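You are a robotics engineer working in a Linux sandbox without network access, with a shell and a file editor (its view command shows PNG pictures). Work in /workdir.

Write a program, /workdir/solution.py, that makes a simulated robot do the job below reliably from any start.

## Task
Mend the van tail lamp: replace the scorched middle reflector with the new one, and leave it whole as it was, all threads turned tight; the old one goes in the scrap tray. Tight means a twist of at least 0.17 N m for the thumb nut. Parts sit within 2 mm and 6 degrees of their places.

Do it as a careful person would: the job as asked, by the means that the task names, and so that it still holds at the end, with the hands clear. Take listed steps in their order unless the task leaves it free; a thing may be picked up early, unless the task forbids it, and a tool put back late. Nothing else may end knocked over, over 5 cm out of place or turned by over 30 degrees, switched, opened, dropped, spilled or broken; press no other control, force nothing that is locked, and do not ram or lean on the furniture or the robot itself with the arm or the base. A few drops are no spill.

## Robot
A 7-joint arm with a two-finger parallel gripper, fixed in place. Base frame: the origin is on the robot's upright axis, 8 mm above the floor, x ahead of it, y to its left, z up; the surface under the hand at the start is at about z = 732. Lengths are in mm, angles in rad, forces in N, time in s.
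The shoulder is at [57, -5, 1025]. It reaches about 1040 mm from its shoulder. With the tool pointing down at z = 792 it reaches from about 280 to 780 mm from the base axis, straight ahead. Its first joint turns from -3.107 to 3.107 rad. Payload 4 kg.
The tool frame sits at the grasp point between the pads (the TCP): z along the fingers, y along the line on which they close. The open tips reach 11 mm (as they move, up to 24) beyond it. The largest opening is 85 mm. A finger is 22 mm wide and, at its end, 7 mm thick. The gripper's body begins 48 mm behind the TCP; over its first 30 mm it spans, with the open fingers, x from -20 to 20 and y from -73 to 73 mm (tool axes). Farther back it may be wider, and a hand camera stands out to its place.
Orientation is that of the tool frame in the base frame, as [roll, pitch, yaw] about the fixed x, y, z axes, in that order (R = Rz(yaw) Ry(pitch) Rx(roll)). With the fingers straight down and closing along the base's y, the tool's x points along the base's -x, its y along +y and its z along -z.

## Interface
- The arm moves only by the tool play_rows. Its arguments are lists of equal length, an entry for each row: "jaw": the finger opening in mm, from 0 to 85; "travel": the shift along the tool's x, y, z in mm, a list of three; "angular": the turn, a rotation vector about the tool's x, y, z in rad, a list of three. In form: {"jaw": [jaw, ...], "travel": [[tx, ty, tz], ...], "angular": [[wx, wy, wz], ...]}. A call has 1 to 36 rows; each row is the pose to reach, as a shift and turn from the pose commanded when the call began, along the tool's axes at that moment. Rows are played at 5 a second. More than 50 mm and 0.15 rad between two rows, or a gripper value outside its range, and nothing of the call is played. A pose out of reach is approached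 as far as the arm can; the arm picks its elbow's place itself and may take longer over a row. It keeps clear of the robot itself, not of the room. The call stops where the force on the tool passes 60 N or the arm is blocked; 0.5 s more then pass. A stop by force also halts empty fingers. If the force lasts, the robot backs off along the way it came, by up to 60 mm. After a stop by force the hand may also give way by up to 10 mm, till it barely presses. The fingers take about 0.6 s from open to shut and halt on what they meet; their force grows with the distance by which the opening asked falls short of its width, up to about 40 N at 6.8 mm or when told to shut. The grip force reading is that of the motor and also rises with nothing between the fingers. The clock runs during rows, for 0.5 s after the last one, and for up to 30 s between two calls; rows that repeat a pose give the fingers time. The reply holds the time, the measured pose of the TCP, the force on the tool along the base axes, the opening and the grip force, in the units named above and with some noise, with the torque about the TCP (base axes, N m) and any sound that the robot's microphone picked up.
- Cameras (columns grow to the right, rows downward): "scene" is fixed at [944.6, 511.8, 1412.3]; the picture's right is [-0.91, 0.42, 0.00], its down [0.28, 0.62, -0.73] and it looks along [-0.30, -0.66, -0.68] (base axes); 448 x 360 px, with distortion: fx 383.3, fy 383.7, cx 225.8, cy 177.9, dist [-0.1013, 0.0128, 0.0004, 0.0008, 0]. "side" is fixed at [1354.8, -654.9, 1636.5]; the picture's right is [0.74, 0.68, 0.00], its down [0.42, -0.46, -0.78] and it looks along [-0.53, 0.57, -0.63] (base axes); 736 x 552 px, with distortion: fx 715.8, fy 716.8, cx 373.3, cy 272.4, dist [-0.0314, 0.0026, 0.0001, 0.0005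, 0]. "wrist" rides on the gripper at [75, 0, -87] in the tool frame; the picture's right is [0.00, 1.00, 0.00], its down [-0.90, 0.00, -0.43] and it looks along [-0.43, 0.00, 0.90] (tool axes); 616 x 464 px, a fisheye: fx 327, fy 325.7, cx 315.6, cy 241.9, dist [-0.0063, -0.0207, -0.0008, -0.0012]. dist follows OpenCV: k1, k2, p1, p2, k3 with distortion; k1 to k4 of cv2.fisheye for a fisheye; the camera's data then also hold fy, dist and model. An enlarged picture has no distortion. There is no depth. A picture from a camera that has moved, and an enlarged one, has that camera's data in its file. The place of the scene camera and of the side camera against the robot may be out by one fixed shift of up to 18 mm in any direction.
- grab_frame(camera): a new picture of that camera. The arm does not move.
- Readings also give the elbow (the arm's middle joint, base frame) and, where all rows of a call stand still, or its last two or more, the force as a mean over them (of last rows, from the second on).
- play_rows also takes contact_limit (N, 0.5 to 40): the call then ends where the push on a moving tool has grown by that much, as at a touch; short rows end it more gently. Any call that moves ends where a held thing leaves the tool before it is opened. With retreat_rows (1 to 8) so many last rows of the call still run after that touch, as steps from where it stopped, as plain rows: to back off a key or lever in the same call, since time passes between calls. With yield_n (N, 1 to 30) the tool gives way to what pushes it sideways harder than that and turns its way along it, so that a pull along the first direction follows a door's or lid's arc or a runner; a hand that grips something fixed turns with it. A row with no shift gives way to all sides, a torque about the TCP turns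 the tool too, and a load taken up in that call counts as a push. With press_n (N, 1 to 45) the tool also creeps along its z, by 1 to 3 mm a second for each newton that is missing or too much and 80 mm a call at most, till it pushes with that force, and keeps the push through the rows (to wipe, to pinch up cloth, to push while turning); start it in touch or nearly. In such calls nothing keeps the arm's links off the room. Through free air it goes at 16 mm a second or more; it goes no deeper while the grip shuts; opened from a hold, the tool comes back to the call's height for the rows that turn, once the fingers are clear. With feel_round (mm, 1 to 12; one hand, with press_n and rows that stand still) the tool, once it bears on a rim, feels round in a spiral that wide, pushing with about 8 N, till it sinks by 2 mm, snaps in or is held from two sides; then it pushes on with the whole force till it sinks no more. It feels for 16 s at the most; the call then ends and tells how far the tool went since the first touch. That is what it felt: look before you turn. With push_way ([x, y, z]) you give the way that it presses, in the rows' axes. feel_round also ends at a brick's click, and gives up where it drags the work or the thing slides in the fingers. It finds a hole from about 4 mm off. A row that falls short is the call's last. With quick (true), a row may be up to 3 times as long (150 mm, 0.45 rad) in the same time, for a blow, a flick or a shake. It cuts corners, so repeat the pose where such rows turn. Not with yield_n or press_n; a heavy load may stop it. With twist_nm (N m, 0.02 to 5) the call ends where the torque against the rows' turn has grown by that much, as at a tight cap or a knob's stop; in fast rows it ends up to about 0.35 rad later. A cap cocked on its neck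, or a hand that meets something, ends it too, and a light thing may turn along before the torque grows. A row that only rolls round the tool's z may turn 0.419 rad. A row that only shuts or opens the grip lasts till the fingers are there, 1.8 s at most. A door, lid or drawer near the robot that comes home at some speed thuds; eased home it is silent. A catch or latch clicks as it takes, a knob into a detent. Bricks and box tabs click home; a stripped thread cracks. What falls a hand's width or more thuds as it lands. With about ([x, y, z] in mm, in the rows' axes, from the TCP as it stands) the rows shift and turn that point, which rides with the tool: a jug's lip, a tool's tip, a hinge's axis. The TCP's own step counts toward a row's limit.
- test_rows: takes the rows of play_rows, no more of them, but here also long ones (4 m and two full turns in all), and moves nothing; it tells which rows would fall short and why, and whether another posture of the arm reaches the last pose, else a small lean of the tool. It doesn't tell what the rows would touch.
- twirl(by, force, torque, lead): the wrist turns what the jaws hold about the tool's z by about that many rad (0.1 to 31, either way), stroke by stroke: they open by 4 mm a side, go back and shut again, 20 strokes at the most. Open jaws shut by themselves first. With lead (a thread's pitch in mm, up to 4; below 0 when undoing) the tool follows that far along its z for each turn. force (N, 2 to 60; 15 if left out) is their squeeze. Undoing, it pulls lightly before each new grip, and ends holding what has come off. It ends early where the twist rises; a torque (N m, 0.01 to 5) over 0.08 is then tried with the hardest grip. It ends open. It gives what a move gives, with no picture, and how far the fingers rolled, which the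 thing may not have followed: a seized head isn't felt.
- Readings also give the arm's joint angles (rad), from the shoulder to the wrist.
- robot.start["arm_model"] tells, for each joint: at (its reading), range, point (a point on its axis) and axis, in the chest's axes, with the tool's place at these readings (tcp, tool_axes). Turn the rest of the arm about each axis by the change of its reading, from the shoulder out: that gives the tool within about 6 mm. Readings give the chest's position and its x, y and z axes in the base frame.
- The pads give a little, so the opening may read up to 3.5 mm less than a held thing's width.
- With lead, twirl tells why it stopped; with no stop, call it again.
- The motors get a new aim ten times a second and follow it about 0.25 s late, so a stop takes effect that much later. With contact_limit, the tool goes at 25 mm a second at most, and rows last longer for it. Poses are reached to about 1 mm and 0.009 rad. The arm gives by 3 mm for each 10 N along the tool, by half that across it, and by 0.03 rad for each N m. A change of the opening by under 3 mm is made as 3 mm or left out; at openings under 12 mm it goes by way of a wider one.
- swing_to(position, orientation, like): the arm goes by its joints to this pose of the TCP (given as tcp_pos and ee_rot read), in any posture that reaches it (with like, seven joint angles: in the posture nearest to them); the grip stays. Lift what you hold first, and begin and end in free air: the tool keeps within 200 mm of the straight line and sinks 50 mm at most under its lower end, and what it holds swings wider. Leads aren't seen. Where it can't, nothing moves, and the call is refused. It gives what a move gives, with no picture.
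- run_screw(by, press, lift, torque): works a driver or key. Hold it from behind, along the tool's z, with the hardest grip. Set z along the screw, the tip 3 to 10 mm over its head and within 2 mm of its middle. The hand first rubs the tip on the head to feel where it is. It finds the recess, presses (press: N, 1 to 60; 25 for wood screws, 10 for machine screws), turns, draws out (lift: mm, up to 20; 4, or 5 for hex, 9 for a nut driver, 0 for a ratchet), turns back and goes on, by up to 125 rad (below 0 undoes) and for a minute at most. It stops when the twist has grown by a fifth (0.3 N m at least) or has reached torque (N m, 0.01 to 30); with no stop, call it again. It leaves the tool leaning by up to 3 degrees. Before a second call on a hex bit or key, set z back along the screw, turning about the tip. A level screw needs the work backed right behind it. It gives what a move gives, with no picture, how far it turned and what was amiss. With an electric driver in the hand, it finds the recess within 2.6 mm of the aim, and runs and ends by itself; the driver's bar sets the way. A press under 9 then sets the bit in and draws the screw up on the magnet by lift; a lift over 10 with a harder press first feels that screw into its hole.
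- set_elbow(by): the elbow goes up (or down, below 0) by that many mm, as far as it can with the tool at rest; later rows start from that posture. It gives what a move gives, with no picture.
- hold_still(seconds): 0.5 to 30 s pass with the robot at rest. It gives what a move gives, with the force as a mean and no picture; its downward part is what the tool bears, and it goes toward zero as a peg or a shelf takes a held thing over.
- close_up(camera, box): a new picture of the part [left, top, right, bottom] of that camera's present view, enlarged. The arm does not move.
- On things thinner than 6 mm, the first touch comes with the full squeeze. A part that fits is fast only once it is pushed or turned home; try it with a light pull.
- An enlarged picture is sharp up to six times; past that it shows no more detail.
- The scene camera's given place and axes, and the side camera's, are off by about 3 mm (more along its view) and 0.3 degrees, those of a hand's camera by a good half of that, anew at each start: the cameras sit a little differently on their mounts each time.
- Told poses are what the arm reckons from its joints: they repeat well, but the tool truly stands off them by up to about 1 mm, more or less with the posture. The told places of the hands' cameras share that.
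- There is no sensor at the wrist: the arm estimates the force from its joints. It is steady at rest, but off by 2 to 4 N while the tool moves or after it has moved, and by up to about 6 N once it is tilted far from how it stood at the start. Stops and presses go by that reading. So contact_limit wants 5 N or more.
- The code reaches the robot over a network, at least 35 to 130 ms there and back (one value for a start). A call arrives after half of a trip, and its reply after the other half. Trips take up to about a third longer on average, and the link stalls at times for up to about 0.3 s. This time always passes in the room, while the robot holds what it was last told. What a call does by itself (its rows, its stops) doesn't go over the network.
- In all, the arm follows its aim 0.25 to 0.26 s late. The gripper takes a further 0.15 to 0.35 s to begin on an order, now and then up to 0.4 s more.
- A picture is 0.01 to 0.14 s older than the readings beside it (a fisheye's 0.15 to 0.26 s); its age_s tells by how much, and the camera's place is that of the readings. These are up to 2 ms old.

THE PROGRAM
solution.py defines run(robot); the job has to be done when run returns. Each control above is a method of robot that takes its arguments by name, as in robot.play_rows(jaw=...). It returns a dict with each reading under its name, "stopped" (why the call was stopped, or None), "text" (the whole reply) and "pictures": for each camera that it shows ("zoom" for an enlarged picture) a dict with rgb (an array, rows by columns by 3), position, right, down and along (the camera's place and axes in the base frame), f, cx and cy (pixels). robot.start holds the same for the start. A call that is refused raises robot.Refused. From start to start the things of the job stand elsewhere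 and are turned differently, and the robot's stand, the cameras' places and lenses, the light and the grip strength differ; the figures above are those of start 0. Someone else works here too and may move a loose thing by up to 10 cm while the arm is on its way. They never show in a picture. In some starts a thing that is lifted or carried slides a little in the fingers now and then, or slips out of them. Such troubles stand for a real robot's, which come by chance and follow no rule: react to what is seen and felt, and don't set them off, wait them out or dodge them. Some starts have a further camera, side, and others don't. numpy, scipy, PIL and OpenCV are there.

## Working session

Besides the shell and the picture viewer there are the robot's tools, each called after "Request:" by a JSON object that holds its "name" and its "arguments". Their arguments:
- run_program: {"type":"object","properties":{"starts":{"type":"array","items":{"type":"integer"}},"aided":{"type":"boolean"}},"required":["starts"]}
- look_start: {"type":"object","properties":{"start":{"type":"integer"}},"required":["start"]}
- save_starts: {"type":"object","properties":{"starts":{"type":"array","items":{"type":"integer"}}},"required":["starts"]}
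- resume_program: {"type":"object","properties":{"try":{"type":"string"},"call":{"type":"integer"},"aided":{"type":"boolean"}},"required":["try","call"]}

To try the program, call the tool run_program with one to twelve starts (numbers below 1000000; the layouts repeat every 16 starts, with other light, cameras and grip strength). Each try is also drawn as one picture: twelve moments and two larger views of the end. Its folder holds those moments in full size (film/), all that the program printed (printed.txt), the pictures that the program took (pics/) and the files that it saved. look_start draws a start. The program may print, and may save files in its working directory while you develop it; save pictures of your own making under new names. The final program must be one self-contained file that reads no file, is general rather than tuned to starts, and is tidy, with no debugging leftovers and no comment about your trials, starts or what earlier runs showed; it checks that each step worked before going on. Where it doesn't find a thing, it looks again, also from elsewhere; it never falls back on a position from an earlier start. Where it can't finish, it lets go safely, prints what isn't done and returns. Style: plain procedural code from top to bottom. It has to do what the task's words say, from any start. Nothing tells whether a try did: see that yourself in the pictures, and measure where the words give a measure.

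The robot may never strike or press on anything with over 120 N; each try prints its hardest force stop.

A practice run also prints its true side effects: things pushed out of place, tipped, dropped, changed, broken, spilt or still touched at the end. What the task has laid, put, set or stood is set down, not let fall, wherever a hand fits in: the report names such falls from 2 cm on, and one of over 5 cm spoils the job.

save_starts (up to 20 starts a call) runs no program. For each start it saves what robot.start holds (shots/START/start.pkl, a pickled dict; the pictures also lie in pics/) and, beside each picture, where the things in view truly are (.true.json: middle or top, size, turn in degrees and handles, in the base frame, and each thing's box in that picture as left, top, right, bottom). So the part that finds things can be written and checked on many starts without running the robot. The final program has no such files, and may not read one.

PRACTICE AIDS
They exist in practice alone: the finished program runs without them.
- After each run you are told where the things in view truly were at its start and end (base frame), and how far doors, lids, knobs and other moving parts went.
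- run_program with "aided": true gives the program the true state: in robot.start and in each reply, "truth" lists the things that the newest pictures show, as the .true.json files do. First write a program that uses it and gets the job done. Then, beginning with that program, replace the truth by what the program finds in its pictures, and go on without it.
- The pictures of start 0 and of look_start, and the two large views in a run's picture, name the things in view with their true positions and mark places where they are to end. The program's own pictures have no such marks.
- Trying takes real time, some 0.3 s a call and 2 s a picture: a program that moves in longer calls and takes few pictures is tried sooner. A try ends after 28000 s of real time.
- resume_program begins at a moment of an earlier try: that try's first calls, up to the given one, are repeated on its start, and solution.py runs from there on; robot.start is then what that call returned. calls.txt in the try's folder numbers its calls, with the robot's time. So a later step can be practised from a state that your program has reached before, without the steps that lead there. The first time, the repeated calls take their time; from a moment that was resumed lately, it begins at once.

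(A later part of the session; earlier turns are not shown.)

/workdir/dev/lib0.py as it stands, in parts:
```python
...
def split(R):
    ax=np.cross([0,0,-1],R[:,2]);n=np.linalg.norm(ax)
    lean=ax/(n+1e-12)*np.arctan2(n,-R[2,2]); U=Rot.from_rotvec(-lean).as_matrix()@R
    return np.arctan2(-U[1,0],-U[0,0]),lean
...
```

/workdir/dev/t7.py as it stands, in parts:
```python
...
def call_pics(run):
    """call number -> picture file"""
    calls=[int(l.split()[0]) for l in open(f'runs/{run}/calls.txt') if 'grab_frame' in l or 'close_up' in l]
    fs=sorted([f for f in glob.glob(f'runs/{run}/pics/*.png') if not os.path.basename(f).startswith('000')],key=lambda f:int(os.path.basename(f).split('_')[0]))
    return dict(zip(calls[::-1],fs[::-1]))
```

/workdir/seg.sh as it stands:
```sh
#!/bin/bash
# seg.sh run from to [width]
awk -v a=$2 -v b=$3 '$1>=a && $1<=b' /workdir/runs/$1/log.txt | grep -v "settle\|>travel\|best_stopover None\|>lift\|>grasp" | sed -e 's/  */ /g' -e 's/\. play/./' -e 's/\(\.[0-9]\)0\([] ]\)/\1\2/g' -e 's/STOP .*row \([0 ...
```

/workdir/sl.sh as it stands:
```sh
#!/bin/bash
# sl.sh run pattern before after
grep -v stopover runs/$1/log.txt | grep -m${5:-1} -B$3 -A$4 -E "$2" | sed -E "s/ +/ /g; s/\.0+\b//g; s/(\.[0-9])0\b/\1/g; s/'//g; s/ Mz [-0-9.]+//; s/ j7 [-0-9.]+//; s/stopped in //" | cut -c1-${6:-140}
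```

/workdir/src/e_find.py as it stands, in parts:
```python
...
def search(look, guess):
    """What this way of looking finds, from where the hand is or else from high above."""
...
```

```bash
cd /workdir && ./seg.sh 033_start3000 350 385 170; echo; ./seg.sh 033_start3001 360 380 170
```

```text
 350 656 . 1 (714.7 -11.0 62.4) e (0.6 -0.0 -0.0) h1.584/0.002 F [0.51 1.07 1.89] Mz 0.06 w 61.9 g 0.0 j7 -1.46 
 351 658 . 3 (713.8 -11.1 92.8) e (-0.3 -0.1 0.4) h1.584/0.002 F [0.2 0.3 -0.1] Mz -0.1 w 61.9 g 0.1 j7 -1.46 
 351 658 >is_at lens (714.1 -11.3 32.0) 1.50
 352 659 . 3 (713.9 -11.2 108.0) e (-0.3 0.1 0.0) h1.584/0.002 F [1.32 0.5 -0.36] Mz -0.1 w 61.9 g 0.0 j7 -1.46 
 353 659 =match_rings [(714.7 -11.0 32.0) 0.35] err reflector [-0.3 0.0]
 353 659 <is_at True
 353 659 >persist put_on bezel
 353 659 >locate bezel
 354 661 . 8 (545.8 -179.1 107.5) e (-0.3 0.2 -0.5) h1.583/0.004 F [-0.7 1.6 -1.4] Mz 0.05 w 74.1 g 0.0 j7 -1.08 
 355 663 . 3 (545.7 -179.0 107.3) e (-0.4 0.3 -0.7) h1.583/0.003 F [-0.77 1.44 -0.99] Mz 0.07 w 74.1 g 0.0 j7 -1.09 
 356 663 =match_rings [(546.3 -239.3 0.0) 0.56] err lamp bezel [ 0.3 -60.3]
 357 663 =match_rings [(545.7 -118.8 0.0) 0.5] err lamp bezel [-0.3 60.2]
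 357 663 <locate (546.0 -179.1 0.0)h1.58
 358 664 . 2 (545.8 -179.4 45.6) e (-0.2 -0.3 -0.7) h1.575/0.004 F [-0.4 1.1 0.5] Mz -0.03 w 74.1 g 0.0 j7 -1.07 
 359 666 . 6 conta=8 (546.5 -179.5 20.9) e (0.5 -0.4 0.6) h1.575/0.006 F [-0.7 0.8 0.0] Mz -0.13 w 74.1 g 0.1 j7 -1.06 
 360 668 . 1 (546.4 -179.4 20.9) e (0.4 -0.3 0.6) h1.575/0.004 F [-0.58 0.78 0.2] Mz -0.11 w 57.8 g 46.6 j7 -1.06 
 360 668 hold (-0.4 0.0 20.9)
 361 671 . 11 conta=9 (545.8 -179.5 62.6) e (-0.2 -0.4 0.3) h1.573/0.005 F [0.6 1.1 -2.2] Mz -0.06 w 57.8 g 46.3 j7 -1.07 
 361 671 TRUTH lamp bezel (547.0 -179.0 47.2) yaw 90.0 tilt 0
 362 672 . 3 (546.1 -178.6 108.3) e (0.1 0.5 0.3) h1.575/0.006 F [0.5 0.3 -1.3] Mz -0.08 w 57.8 g 46.5 j7 -1.1 
 362 672 TRUTH lamp bezel (547.0 -178.0 93.2) yaw 90.0 tilt 0
 363 674 . 8 (630.2 -95.4 108.0) e (-84.0 -83.7 0.0) h1.580/0.006 F [0.3 0.0 -1.2] Mz -0.07 w 46.7 g 0.1 j7 -1.29 STOP5 the held thing left the tool; the commanded pose i
 363 674 TRUTH lamp bezel (592.0 -131.0 13.2) yaw 89.0 tilt 16
 363 674 !travel Lost('it slipped out of the fingers')
 363 674 >free_hand
 364 675 . 1 (630.2 -95.3 107.9) e (0.0 0.1 -0.1) h1.578/0.006 F [0.06 0.05 -1.2] Mz -0.05 w 61.2 g 0.0 j7 -1.29 
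 365 676 . 2 (630.0 -95.1 128.2) e (-0.2 0.3 0.2) h1.578/0.006 F [-0.7 -0.1 -1.7] Mz -0.02 w 61.2 g 0.1 j7 -1.29 
 365 676 >locate bezel
 366 678 . 4 (545.5 -179.3 108.4) e (-0.5 -0.2 0.4) h1.578/0.002 F [1.9 1.7 -1.1] Mz -0.03 w 74.1 g 0.1 j7 -1.09 
 367 679 . 3 (545.8 -179.0 108.3) e (-0.2 0.1 0.3) h1.576/0.004 F [1.72 1.37 -0.8] Mz -0.03 w 74.1 g 0.0 j7 -1.09 
 368 679 =match_rings [(543.1 -241.5 0.0) 0.11] err lamp bezel [ -48.9 -110.5]
 368 679 =match_rings [(543.4 -241.2 0.0) 0.07] err lamp bezel [ -48.6 -110.2]
 369 679 =match_rings [(537.9 -116.6 0.0) 0.1] err lamp bezel [-54.1 14.4]
 369 679 =match_rings [(537.9 -117.0 0.0) 0.08] err lamp bezel [-54.1 14.0]
 369 679 >search_part bezel
 370 679 =likely_places [[0.34 (593.0 -190.1 0.0)] [0.2 (593.0 -129.1 0.0)]] 
 371 679 =match_rings [(595.2 -187.8 0.0) 0.27] err lamp bezel [ 3.2 -56.8]
 372 679 =match_rings [(592.3 -126.7 0.0) 0.19] err lamp bezel [0.3 4.3]
 372 679 =match_rings [(592.5 -126.3 0.0) 0.13] err lamp bezel [0.5 4.7]
 373 683 . 7 (546.2 -179.3 309.3) e (0.3 -0.3 -0.7) h1.576/0.004 F [0.9 0.2 0.1] Mz -0.19 w 74.1 g 0.1 j7 -1.12 
 374 687 . 15 (616.3 236.7 310.1) e (0.4 -0.2 0.1) h-2.744/0.003 F [1.6 0.9 0.3] Mz -0.02 w 85.1 g 0.1 j7 -0.07 
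 375 687 =likely_places [] 
 376 690 . 10 (372.7 343.1 339.8) e (0.4 -0.4 -0.2) h-2.311/0.004 F [1.8 0.6 0.7] Mz -0.09 w 85.1 g 0.0 j7 -0.13 
 377 690 =likely_places [] 
 378 694 . 16 (664.6 -10.1 309.3) e (0.4 0.3 -0.7) h3.125/0.004 F [0.5 0.4 0.0] Mz -0.03 w 85.1 g 0.0 j7 -0.02 
 379 694 =likely_places [[0.26 (588.9 -134.1 0.0)] [0.25 (588.9 -73.1 0.0)] [0.23 (587.9 -196.1 0.0)]] 
 380 694 =match_rings [(587.7 -134.5 0.0) 0.19] err lamp bezel [-4.3 -3.5]
 381 694 =match_rings [(588.1 -73.7 0.0) 0.2] err lamp bezel [-3.9 57.3]
 382 694 =match_rings [(586.7 -196.9 0.0) 0.19] err lamp bezel [ -5.3 -65.9]
 383 699 . 16 (360.8 -353.9 339.2) e (0.5 0.1 -0.8) h2.273/0.006 F [1.1 1.1 -0.3] Mz -0.05 w 85.1 g 0.1 j7 0.06 
 384 699 =likely_places [] 
 385 703 . 10 (606.9 -255.8 310.5) e (-0.5 0.0 0.5) h2.705/0.005 F [1.4 1.8 -1.0] Mz -0.06 w 85.1 g 0.1 j7 0.02 

 360 627 =match_rings [(698.4 -78.0 32.0) 0.45] err amber bulb hood [-0.6 -0.0]
 360 627 <is_at True
 360 627 >persist put_on bezel
 360 627 >locate bezel
 360 627 =best_stopover [(626.3 229.5 108.0) 1.76] 
 361 630 . 10 (625.4 229.5 108.0) e (-0.9 0.0 0.1) h1.765/0.004 F [0.1 -0.2 -1.1] Mz -0.19 w 61.5 g 0.1 j7 -1.66 
 362 632 . 4 (553.8 297.4 108.6) e (-0.5 -0.0 0.6) h1.765/0.006 F [-1.3 0.6 -1.4] Mz -0.17 w 74.8 g 0.1 j7 -1.8 
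 363 633 . 3 (554.0 297.1 108.1) e (-0.3 -0.3 0.1) h1.765/0.007 F [-1.27 0.53 -1.23] Mz -0.17 w 74.8 g 0.0 j7 -1.79 
 364 633 =match_rings [(566.6 238.9 0.0) 0.58] err lamp bezel [ 11.6 -58.1]
 365 633 =match_rings [(544.0 356.4 0.0) 0.47] err lamp bezel [-11.0 59.4]
 365 633 <locate (555.3 297.6 0.0)h1.76
 366 634 . 2 (555.0 297.9 46.8) e (-0.3 0.3 0.5) h1.765/0.003 F [0.5 -0.4 -1.1] Mz -0.17 w 74.8 g 0.1 j7 -1.78 
 367 636 . 6 conta=8 (555.0 297.5 19.9) e (-0.3 -0.1 -0.4) h1.765/0.004 F [1.4 0.4 0.1] Mz 0.0 w 74.8 g 0.1 j7 -1.78 
 368 638 . 1 (555.0 297.4 20.0) e (-0.3 -0.2 -0.3) h1.760/0.002 F [1.02 0.5 0.42] Mz -0.01 w 57.5 g 45.2 j7 -1.78 
 368 638 hold (-0.2 -0.0 20.0)
 369 640 . 11 conta=9 (555.4 297.2 62.7) e (0.1 -0.4 0.4) h1.760/0.002 F [1.3 0.2 -2.4] Mz -0.1 w 57.5 g 44.3 j7 -1.8 
 369 640 TRUTH lamp bezel (555.0 297.0 45.9) yaw 101.0 tilt 0
 370 642 . 3 (554.9 297.7 108.8) e (-0.4 0.1 0.8) h1.760/0.004 F [0.1 0.0 -2.8] Mz -0.19 w 57.5 g 44.9 j7 -1.81 
 370 642 TRUTH lamp bezel (555.0 297.0 92.9) yaw 101.0 tilt 0
 370 642 =best_stopover [(626.7 229.4 108.1) 1.63] 
 371 643 . 4 (626.8 229.4 108.2) e (0.1 -0.0 0.1) h1.627/0.002 F [-0.4 0.7 -1.3] Mz -0.13 w 57.5 g 44.7 j7 -1.78 
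 371 643 TRUTH lamp bezel (627.0 229.0 91.9) yaw 93.0 tilt 0
 372 646 . 10 (698.9 -79.0 107.1) e (0.6 -0.2 -0.9) h1.500/0.005 F [-0.5 0.1 -1.5] Mz -0.05 w 3.7 g 0.4 j7 -1.4 STOP10 the held thing left the tool; the commanded pose is
 372 646 TRUTH lamp bezel (629.0 -75.0 12.9) yaw 85.0 tilt 19
 372 646 !travel Lost('it slipped out of the fingers')
 372 646 >free_hand
 373 647 . 2 (698.9 -78.7 127.7) e (0.0 0.3 0.6) h1.500/0.005 F [-0.4 -0.1 -1.3] Mz -0.14 w 0.0 g 33.6 j7 -1.4 
 374 648 . 1 (698.7 -78.6 108.4) e (0.4 -0.0 0.4) h1.499/0.000 F [-0.5 1.5 -1.7] Mz -0.15 w 85.3 g 0.0 j7 -1.4 
 375 650 . 5 conta=8 (698.0 -77.9 83.8) e (-0.3 0.7 0.5) h1.499/0.000 F [-0.8 0.2 -1.0] Mz -0.12 w 85.3 g 0.1 j7 -1.4 
 376 652 . 1 (699.7 -78.9 88.0) e (1.4 -0.3 4.7) h1.500/0.004 F [-0.55 0.39 1.45] Mz -0.23 w 0.0 g 35.0 j7 -1.4 
 377 654 . 1 (699.8 -78.9 88.1) e (1.5 -0.3 4.8) h1.500/0.006 F [0.12 0.34 -2.29] Mz -0.21 w 85.3 g 0.2 j7 -1.4 
 378 656 . 3 conta=8 (698.4 -78.5 69.4) e (0.1 0.1 0.1) h1.500/0.004 F [-0.5 0.9 -0.9] Mz -0.14 w 85.3 g 0.0 j7 -1.39 
 379 657 . 1 (698.5 -78.2 69.6) e (0.2 0.4 0.3) h1.500/0.002 F [-0.54 1.27 -0.83] Mz -0.18 w 45.6 g 44.7 j7 -1.39 
 380 659 . 1 (698.5 -78.2 69.6) e (0.2 0.4 0.3) h1.500/0.002 F [-0.45 1.52 -1.3] Mz -0.18 w 85.3 g 0.1 j7 -1.39 
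```

```bash
cd /workdir && cat dev/tl.py; cat dev/t9.py | head -30; cat > /tmp/v.py <<'E'
exec(open('/workdir/dev/t7.py').read())
from PIL import Image
tiles=[]
for run,calls in (('033_start3000',(370,379)),('033_start3001',None)):
    cp=call_pics(run)
    ws=[(c,f) for c,f in sorted(cp.items()) if 'wrist' in f and c>=363]
    print(run,[(c,os.path.basename(f)) for c,f in ws])
    sel=[cp[c] for c in calls] if calls else [ws[1][1],ws[3][1]]
    tiles.append(np.hstack([np.array(Image.open(f).convert('RGB')) for f in sel]))
Image.fromarray(np.vstack(tiles)).save('/tmp/a.png')
E
python3 /tmp/v.py
```

```text
import sys,json,pickle,glob,time
from PIL import Image
EDGE_NOISE=0.008
for f in sorted(glob.glob('/workdir/src/*.py')): exec(open(f).read())
np.set_printoptions(precision=2,suppress=True,linewidth=200)
def load(f):
    d=json.load(open(f[:-4]+'.json')); d={k:(np.array(v) if isinstance(v,list) else v) for k,v in d.items()}
    d['rgb']=np.array(Image.open(f).convert('RGB')); return d
def draw(pic,rings,place,im=None,col=(0,255,0)):
    im=np.ascontiguousarray(pic['rgb']).copy() if im is None else im
    for r,h in rings:
        for p in project(pic,np.array([place+h*UP+r*way(a) for a in np.linspace(0,2*np.pi,48)])):
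            cv2.circle(im,tuple(int(v*16) for v in p),20,col,-1,cv2.LINE_AA,4)
    return im
def mont(ims,cols,W,out='/workdir/pics/m1.png'):
    ims=[cv2.resize(i,(W,int(W*i.shape[0]/i.shape[1])),interpolation=cv2.INTER_AREA) for i in ims]
    H=max(i.shape[0] for i in ims); m=np.zeros((H*((len(ims)+cols-1)//cols),W*cols,3),np.uint8)
    for k,i in enumerate(ims): m[k//cols*H:k//cols*H+i.shape[0],k%cols*W:k%cols*W+W]=i
    Image.fromarray(m).save(out)
def rz_map(pics,place,rmax,zs,step=0.1):
    """score over (z, r) for a known axis"""
    out=0
    for pic in pics:
        M=[]
        for z in zs:
            g=level_grid(place+z*UP,rmax+1,step); f=edge_field(pic,g)
            s=(g-place)[...,0]+1j*(g-place)[...,1]
            v=(f*np.exp(-2j*np.angle(s))).real; b=np.round(abs(s)/step).astype(int).ravel()
            M.append((np.bincount(b,v.ravel())/np.maximum(np.bincount(b),1))[:int(rmax/step)])
        out=out+np.array(M)/len(pics)
    pk=(out==ndimage.maximum_filter(out,(7,5)))&(out>0.25)
    return sorted([(round(j*step,2),round(float(zs[i]),2),round(float(out[i,j]),2)) for i,j in zip(*np.where(pk)) if j*step>1],key=lambda t:-t[2])[:12]
import pickle,glob,sys,numpy as np,time
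src=''.join(open(f).read() for f in sorted(glob.glob('/workdir/src/*.py')))
exec(src)
np.set_printoptions(precision=1,suppress=True,linewidth=200)
KEY={'first nut':'thumb nut','second nut':'thumb nut','bezel':'lamp bezel','lens':'lamp lens','hood':'amber bulb hood','bulb':'bulb','old reflector':'scorched middle reflector','new reflector':'reflector'}
def cases(pat='/workdir/runs/*/views_*.pkl'):
    for f in sorted(glob.glob(pat)):
        yield (f,)+pickle.load(open(f,'rb'))
if __name__=='__main__':
    for f,v,spot,name,truth,w,th in cases():
        print(f[14:],name,spot,len(v),v[0]['rgb'].shape,round(v[0]['position'][2]-w['bench']),[(t['centre'],t['tilt'],t.get('yaw')) for t in truth if t['name']==KEY.get(name)])
    print(truth[0], w.keys())
033_start3000 [(370, '417_wrist.png'), (375, '422_wrist.png'), (377, '424_wrist.png'), (379, '426_wrist.png'), (384, '431_wrist.png'), (386, '434_wrist.png'), (391, '439_wrist.png'), (396, '444_wrist.png')]
033_start3001 [(390, '437_wrist.png'), (393, '441_wrist.png'), (395, '443_wrist.png'), (397, '445_wrist.png'), (402, '450_wrist.png'), (404, '452_wrist.png'), (408, '456_wrist.png'), (411, '459_wrist.png')]
```

View /tmp/a.png

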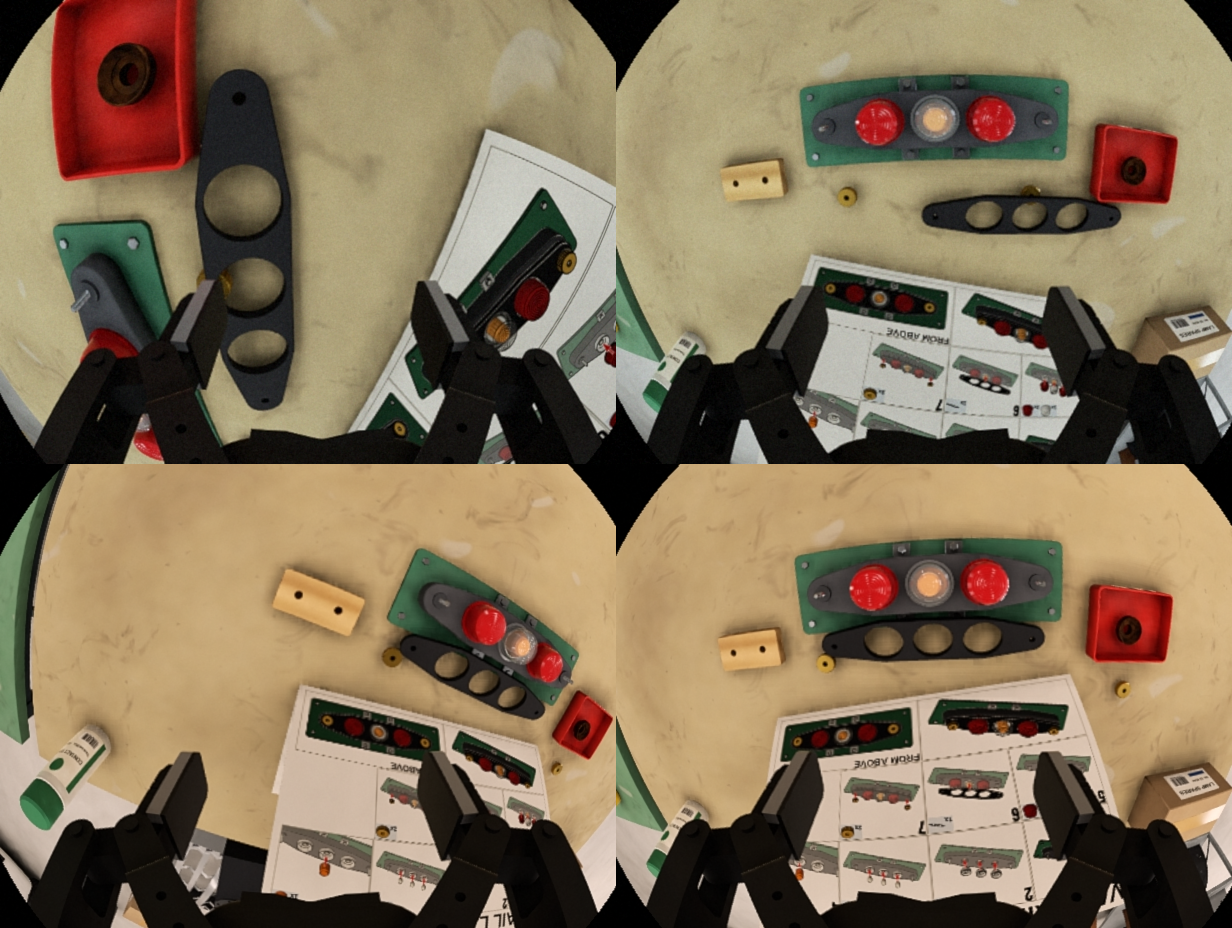

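```bash
cd /workdir && ./sl.sh 033_start3010 loosen_bulb 0 30 1 150; for r in runs/033_*; do echo $r; grep -A40 ">loosen_bulb" $r/log.txt | grep -B1 -A1 -m1 "HEARD" | sed -E "s/ +/ /g; s/ Mz.*j7 [-0-9.]+//" | cut -c1-130; done
```

```text
 191 418 >loosen_bulb
 192 419 . play 1 (720.5 -25.2 94.9) e (-0.6 0.1 0.3) h3.102/0.001 F [-0.4 -0.3 0.1] w 22.3 g 0.1 
 193 421 . play 6 conta=8 (721.1 -25.3 68.4) e (-0 0 -0.2) h3.102/0.001 F [0.3 0.7 0.4] w 22.3 g 0.1 
 194 423 . play 9 conta=6 (720.9 -25.6 65.8) e (-0.2 -0.3 6.2) h3.102/0.002 F [-0.5 0 0.7] w 22.3 g 0 STOP row 8: the force on the tool changed by as 
 195 424 . play 1 (721 -25.6 66.1) e (-0.1 -0.3 0.3) h3.102/0.002 F [-0.05 -0.03 0.2] w 16.7 g 46.4 
 196 426 . play 3 (721.1 -25.6 66.1) e (-0.7 -0.3 -4.7) h3.102/0.004 F [-0.9 -1.4 -8.2] w 16.7 g 46.1 
 197 426 . play 1 (723.4 -23.3 75.1) e (2.1 2 4.1) h3.104/0.026 F [-1.3 -0.4 5.3] w 16.7 g 46.5 HEARD pop 
 197 426 TRUTH bulb (726 -24 49) yaw 96 tilt 3
 198 428 . play 1 (721.6 -24.6 71) e (0.3 0.7 -0) h3.104/0.028 F [0.33 -0.11 0.59] w 26.5 g 0 
 198 428 TRUTH bulb (725 -27 41) yaw -140 tilt 72
 199 429 . play 3 (721 -25.2 95.2) e (-0.1 0.1 -0.4) h3.102/0.002 F [1.2 -0.7 -1.5] w 26.5 g 0 
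 199 429 >locate bulb
 200 430 . play 3 (725 -25 108.1) e (-0.1 0.5 0.1) h3.102/0.002 F [1.27 -0.23 -0.3] w 54.4 g 0 
 201 430 =match_rings [(729.8 -26.6 25.5) 0.26] err bulb [4.8 0.4]
 201 430 <locate (729.8 -26.6 25.5)h3.1
 201 430 >grasp bulb h3.102/0
 202 431 . play 1 (729.4 -26.6 92.9) e (-0.4 -0 -0.7) h3.102/0.002 F [2.2 0.5 -0.1] w 26.5 g 0 
 203 433 . play 6 conta=8 (730.3 -27 67) e (0.5 -0.4 -0.6) h3.102/0.003 F [0.1 0.5 0.5] w 26.5 g 0.1 
 204 434 . play 1 (730.6 -26.7 68.7) e (0.8 -0.1 1.1) h3.102/0.002 F [0.29 0.26 1.42] w 16 g 45.7 
 204 434 hold (-0.8 -0 43.2)
 204 434 >lift bulb
 205 436 . play 6 conta=9 (729.8 -26.1 89.7) e (-0 0.5 0.1) h3.102/0.003 F [0.1 -0.1 -0.6] w 16 g 45.6 
 205 436 TRUTH bulb (724 -26 62) yaw -151 tilt 73
 205 436 >travel (641.2 192.2 50.2) h-2.822/0
 206 437 . play 1 (729.7 -26.2 107.9) e (-0.1 0.4 -0.1) h3.104/0.002 F [0.8 -0.2 -0.5] w 16 g 46 
 206 437 TRUTH bulb (724 -26 80) yaw -151 tilt 73
 207 439 . play 8 (641.4 191.8 107.8) e (0.2 -0.4 -0.2) h-2.825/0.004 F [1.3 -2.3 0.1] w 16 g 45.5 
 207 439 TRUTH bulb (636 190 80) yaw -131 tilt 73
 207 439 >lower BULB (640.5 191.9 7) h-2.822/0
 208 441 . play 6 (640.9 192 74.7) e (-0.3 -0.2 -0.5) h-2.824/0.004 F [0.42 -0.63 0.09] w 16 g 46.1 
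 208 441 TRUTH bulb (636 190 47) yaw -131 tilt 73
runs/033_start3000
 199 430 . play 1 (710.6 -10.8 65.8) e (-0.2 -0.1 -5.3) h3.120/0.056 F [3.70 -1.60 -8.20] 
 200 430 . play 1 (710.6 -10.4 71.3) e (0.3 0.3 -0.0) h3.120/0.082 F [0.70 -1.70 -1.00] HEARD pop 
 200 430 TRUTH bulb (715.0 -10.0 47.2) yaw 91.00 tilt 2
runs/033_start3001
 210 423 . play 1 (694.7 -78.2 65.7) e (-0.3 0.0 -5.4) h3.018/0.051 F [4.50 0.50 -8.80] 
 211 424 . play 1 (694.2 -78.4 71.0) e (-0.3 -0.2 -0.3) h3.018/0.078 F [-0.20 0.80 -1.80] HEARD pop 
 211 424 TRUTH bulb (698.0 -79.0 44.9) yaw 86.00 tilt 0
runs/033_start3002
 205 434 . play 3 (744.1 -58.2 65.4) e (-0.9 -0.2 -4.8) h3.060/0.003 F [-2.20 -1.20 -7.40] 
 206 435 . play 1 (744.9 -58.1 72.2) e (0.3 -0.1 1.8) h3.060/0.019 F [-1.60 -0.20 0.70] HEARD pop 
 206 435 TRUTH bulb (748.0 -59.0 46.4) yaw 90.00 tilt 2
runs/033_start3003
 197 416 . play 1 (426.7 -497.9 65.6) e (-0.0 -0.1 -4.9) h2.207/0.010 F [1.60 -3.40 -9.70] 
 198 418 . play 1 (426.4 -498.0 70.3) e (-0.0 -0.6 -0.4) h2.205/0.040 F [0.10 -1.70 2.80] HEARD pop 
 198 418 TRUTH bulb (429.0 -499.0 44.9) yaw -130.00 tilt 2
runs/033_start3004
 204 428 . play 1 (749.0 100.9 65.6) e (-0.1 -0.1 -5.0) h-2.992/0.012 F [2.60 1.70 -9.40] 
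 205 429 . play 1 (749.1 101.1 69.1) e (0.5 0.1 -1.7) h-2.992/0.040 F [0.60 -1.00 -0.10] HEARD pop 
 205 429 TRUTH bulb (752.0 102.0 44.2) yaw 95.00 tilt 3
runs/033_start3005
 206 448 . play 1 (738.9 -57.4 65.7) e (-0.5 0.2 -4.9) h3.057/0.011 F [2.10 -0.20 -11.50] 
 207 449 . play 1 (739.0 -57.6 69.4) e (0.1 -0.0 -1.4) h3.056/0.042 F [2.60 -0.10 1.10] HEARD pop 
 207 449 TRUTH bulb (742.0 -58.0 44.0) yaw 92.00 tilt 2
runs/033_start3006
 197 419 . play 3 (668.6 -135.9 66.1) e (-0.6 0.3 -4.7) h2.924/0.005 F [-1.20 0.20 -8.10] 
 198 421 . play 1 (668.6 -136.0 69.8) e (-0.2 0.1 -1.2) h2.922/0.024 F [1.30 0.40 1.40] HEARD pop 
 198 421 TRUTH bulb (672.0 -136.0 44.2) yaw -91.00 tilt 3
runs/033_start3007
 196 416 . play 3 (352.2 -558.5 65.6) e (-0.2 0.3 -4.8) h2.056/0.009 F [-2.00 -0.80 -9.30] 
 197 417 . play 1 (352.5 -558.8 69.2) e (0.3 -0.4 -1.4) h2.056/0.019 F [-0.40 0.40 -1.90] HEARD pop 
 197 417 TRUTH bulb (353.0 -561.0 43.4) yaw -138.00 tilt 4
runs/033_start3008
 202 416 . play 1 (710.4 31.6 65.6) e (-0.5 -0.2 -5.1) h-3.091/0.035 F [1.10 -1.40 -11.90] 
 203 418 . play 1 (710.9 31.8 69.2) e (0.5 -0.0 -1.7) h-3.093/0.059 F [-1.60 -1.00 2.00] HEARD pop 
 203 418 TRUTH bulb (715.0 32.0 43.5) yaw 93.00 tilt 3
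runs/033_start3009
 316 661 . play 1 (702.7 -35.3 65.5) e (-0.4 0.3 -5.2) h3.088/0.012 F [-0.30 0.80 -13.60] 
 317 662 . play 1 (705.9 -36.2 78.2) e (3.3 -0.7 7.3) h3.086/0.051 F [-0.50 -0.50 2.70] HEARD pop 
 317 662 TRUTH bulb (710.0 -37.0 53.0) yaw 88.00 tilt 2
runs/033_start3010
 196 426 . play 3 (721.1 -25.6 66.1) e (-0.7 -0.3 -4.7) h3.102/0.004 F [-0.90 -1.40 -8.20] 
 197 426 . play 1 (723.4 -23.3 75.1) e (2.1 2.0 4.1) h3.104/0.026 F [-1.30 -0.40 5.30] HEARD pop 
 197 426 TRUTH bulb (726.0 -24.0 49.0) yaw 96.00 tilt 3
runs/033_start3011
 203 411 . play 1 (705.5 -65.4 65.8) e (-0.6 0.1 -5.0) h3.042/0.012 F [0.00 1.30 -11.10] 
 204 412 . play 1 (707.4 -66.5 74.1) e (1.7 -1.0 3.1) h3.042/0.045 F [1.00 -0.30 -0.10] HEARD pop 
 204 412 TRUTH bulb (711.0 -67.0 48.2) yaw 84.00 tilt 5
```

```bash
cd /workdir && cat > dev/scores.py <<'E'
import glob,re,sys,collections,numpy as np
S=collections.defaultdict(list)
for f in sorted(glob.glob('/workdir/runs/%s/log.txt'%sys.argv[1])):
    stack=[];step=''
    for l in open(f):
        m=re.match(r'\s*(\d+)\s+(\d+) ( *)(\S+)(.*)',l)
        if not m: continue
        d=len(m[3]); w=m[4]
        if w.startswith('>'):
            stack=stack[:d]+[w[1:]]
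            if w=='>persist': step=m[5].strip()
        elif w.startswith('=match'):
            s=float(re.search(r'\) ([-0-9.]+)\]',m[5])[1])
            S[(step,stack[d-1] if d else '')].append((s,f.split('/')[-2][:3]+'_'+f.split('start')[1].split('/')[0]+':'+m[1]))
for k,v in S.items():
    v.sort(); print('%-26s %-13s n=%3d med %.2f'%(*k,len(v),v[len(v)//2][0]),' '.join('%.2f(%s)'%x for x in v[:3]),' '.join('%.2f'%x[0] for x in v[3:9]))
E
python3 dev/scores.py '033_*'
```

```text
                           measure_lamp  n= 72 med 0.48 0.31(033_3004:14) 0.32(033_3008:14) 0.34(033_3005:14) 0.34 0.35 0.36 0.36 0.39 0.39
take_nut_off second nut    look_at_hold  n= 40 med 0.15 0.07(033_3001:79) 0.08(033_3001:79) 0.08(033_3007:79) 0.09 0.09 0.10 0.11 0.11 0.11
take_nut_off first nut     look_at_hold  n= 40 med 0.15 0.08(033_3007:125) 0.09(033_3000:125) 0.10(033_3000:125) 0.10 0.10 0.10 0.10 0.11 0.12
take_bezel_off bezel       look_at_hold  n= 23 med 0.34 0.17(033_3000:143) 0.17(033_3005:147) 0.18(033_3000:143) 0.18 0.18 0.18 0.18 0.18 0.19
take_off lens              locate        n= 12 med 0.42 0.32(033_3003:153) 0.35(033_3007:153) 0.39(033_3000:153) 0.39 0.40 0.42 0.42 0.45 0.46
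take_off lens              look_at_hold  n= 32 med 0.18 0.12(033_3003:161) 0.14(033_3002:169) 0.14(033_3006:162) 0.15 0.15 0.15 0.15 0.15 0.16
take_off hood              locate        n= 12 med 0.55 0.53(033_3003:171) 0.53(033_3005:180) 0.53(033_3008:175) 0.54 0.55 0.55 0.55 0.56 0.57
take_off hood              look_at_hold  n= 27 med 0.19 0.12(033_3008:183) 0.13(033_3000:179) 0.13(033_3002:188) 0.13 0.13 0.14 0.15 0.15 0.16
take_bulb_out bulb         find_holder   n= 12 med 0.73 0.71(033_3002:196) 0.71(033_3010:187) 0.72(033_3003:187) 0.72 0.72 0.72 0.73 0.73 0.73
take_bulb_out bulb         locate        n= 24 med 0.51 0.26(033_3010:201) 0.47(033_3003:202) 0.47(033_3007:201) 0.48 0.48 0.49 0.49 0.50 0.50
take_bulb_out bulb         look_at_hold  n= 16 med 0.39 0.17(033_3011:216) 0.18(033_3009:329) 0.19(033_3004:217) 0.19 0.21 0.38 0.38 0.38 0.39
take_bulb_out bulb         is_at         n= 12 med 0.47 0.27(033_3010:215) 0.43(033_3005:225) 0.44(033_3000:219) 0.45 0.47 0.47 0.47 0.48 0.48
scrap old reflector        locate        n= 12 med 0.45 0.39(033_3003:225) 0.39(033_3005:235) 0.41(033_3011:232) 0.43 0.44 0.45 0.45 0.45 0.45
scrap old reflector        look_at_hold  n= 37 med 0.17 0.14(033_3010:232) 0.15(033_3000:234) 0.15(033_3002:241) 0.15 0.15 0.15 0.15 0.15 0.15
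scrap old reflector        is_at         n= 12 med 0.51 0.45(033_3001:252) 0.50(033_3003:240) 0.50(033_3006:237) 0.50 0.51 0.51 0.51 0.53 0.53
put_on new reflector       locate        n= 28 med 0.47 0.43(033_3008:252) 0.44(033_3001:256) 0.44(033_3001:277) 0.44 0.44 0.44 0.44 0.45 0.45
put_on new reflector       look_at_hold  n= 58 med 0.18 0.13(033_3011:264) 0.14(033_3002:282) 0.14(033_3002:282) 0.14 0.14 0.14 0.14 0.14 0.14
put_on new reflector       is_at         n= 12 med 0.48 0.42(033_3001:291) 0.42(033_3003:260) 0.45(033_3004:285) 0.45 0.46 0.47 0.48 0.48 0.50
put_bulb_in bulb           find_socket   n= 12 med 0.59 0.55(033_3005:315) 0.56(033_3001:295) 0.56(033_3009:380) 0.58 0.59 0.59 0.59 0.60 0.60
put_bulb_in bulb           locate        n= 14 med 0.47 0.27(033_3010:284) 0.43(033_3005:319) 0.45(033_3000:296) 0.45 0.45 0.46 0.47 0.47 0.48
put_bulb_in bulb           look_at_hold  n= 36 med 0.36 0.15(033_3005:327) 0.15(033_3010:292) 0.15(033_3010:292) 0.15 0.17 0.17 0.17 0.17 0.18
put_on hood                locate        n= 12 med 0.62 0.58(033_3002:326) 0.58(033_3005:350) 0.59(033_3001:328) 0.60 0.60 0.62 0.62 0.62 0.63
put_on hood                look_at_hold  n= 39 med 0.17 0.10(033_3001:336) 0.10(033_3002:334) 0.11(033_3000:330) 0.11 0.12 0.12 0.13 0.13 0.13
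put_on hood                is_at         n= 12 med 0.55 0.54(033_3000:336) 0.54(033_3011:336) 0.55(033_3001:342) 0.55 0.55 0.55 0.55 0.56 0.56
put_on lens                locate        n= 14 med 0.40 0.04(033_3006:355) 0.06(033_3006:355) 0.34(033_3003:314) 0.36 0.36 0.36 0.36 0.40 0.40
put_on lens                look_at_hold  n= 38 med 0.19 0.15(033_3002:353) 0.15(033_3007:315) 0.15(033_3011:348) 0.16 0.16 0.16 0.16 0.17 0.17
put_on lens                is_at         n= 12 med 0.43 0.32(033_3003:328) 0.34(033_3007:321) 0.35(033_3000:353) 0.36 0.37 0.39 0.43 0.44 0.45
put_on bezel               locate        n= 36 med 0.51 0.02(033_3001:388) 0.03(033_3001:388) 0.03(033_3001:389) 0.05 0.07 0.08 0.10 0.11 0.45
put_on bezel               search_part   n= 19 med 0.20 0.13(033_3000:372) 0.15(033_3000:392) 0.17(033_3000:393) 0.17 0.18 0.19 0.19 0.19 0.20
put_on bezel               look_at_hold  n= 30 med 0.19 0.15(033_3003:340) 0.16(033_3005:398) 0.16(033_3007:333) 0.16 0.16 0.17 0.17 0.17 0.18
put_nut_on first nut       locate        n= 10 med 0.42 0.40(033_3005:406) 0.41(033_3007:341) 0.41(033_3009:467) 0.42 0.42 0.42 0.43 0.44 0.44
put_nut_on first nut       look_at_hold  n= 34 med 0.15 0.07(033_3005:414) 0.08(033_3008:383) 0.09(033_3004:390) 0.10 0.13 0.13 0.13 0.13 0.14
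put_nut_on second nut      locate        n= 12 med 0.42 0.05(033_3002:442) 0.10(033_3002:442) 0.39(033_3005:469) 0.40 0.41 0.42 0.42 0.43 0.43
put_nut_on second nut      search_part   n=  1 med 0.44 0.44(033_3002:447) 
put_nut_on second nut      look_at_hold  n= 32 med 0.16 0.05(033_3002:460) 0.07(033_3011:441) 0.10(033_3009:542) 0.11 0.12 0.12 0.12 0.13 0.13
put_on lens                search_part   n=  4 med 0.19 0.17(033_3006:360) 0.18(033_3006:363) 0.19(033_3006:363) 0.45
```

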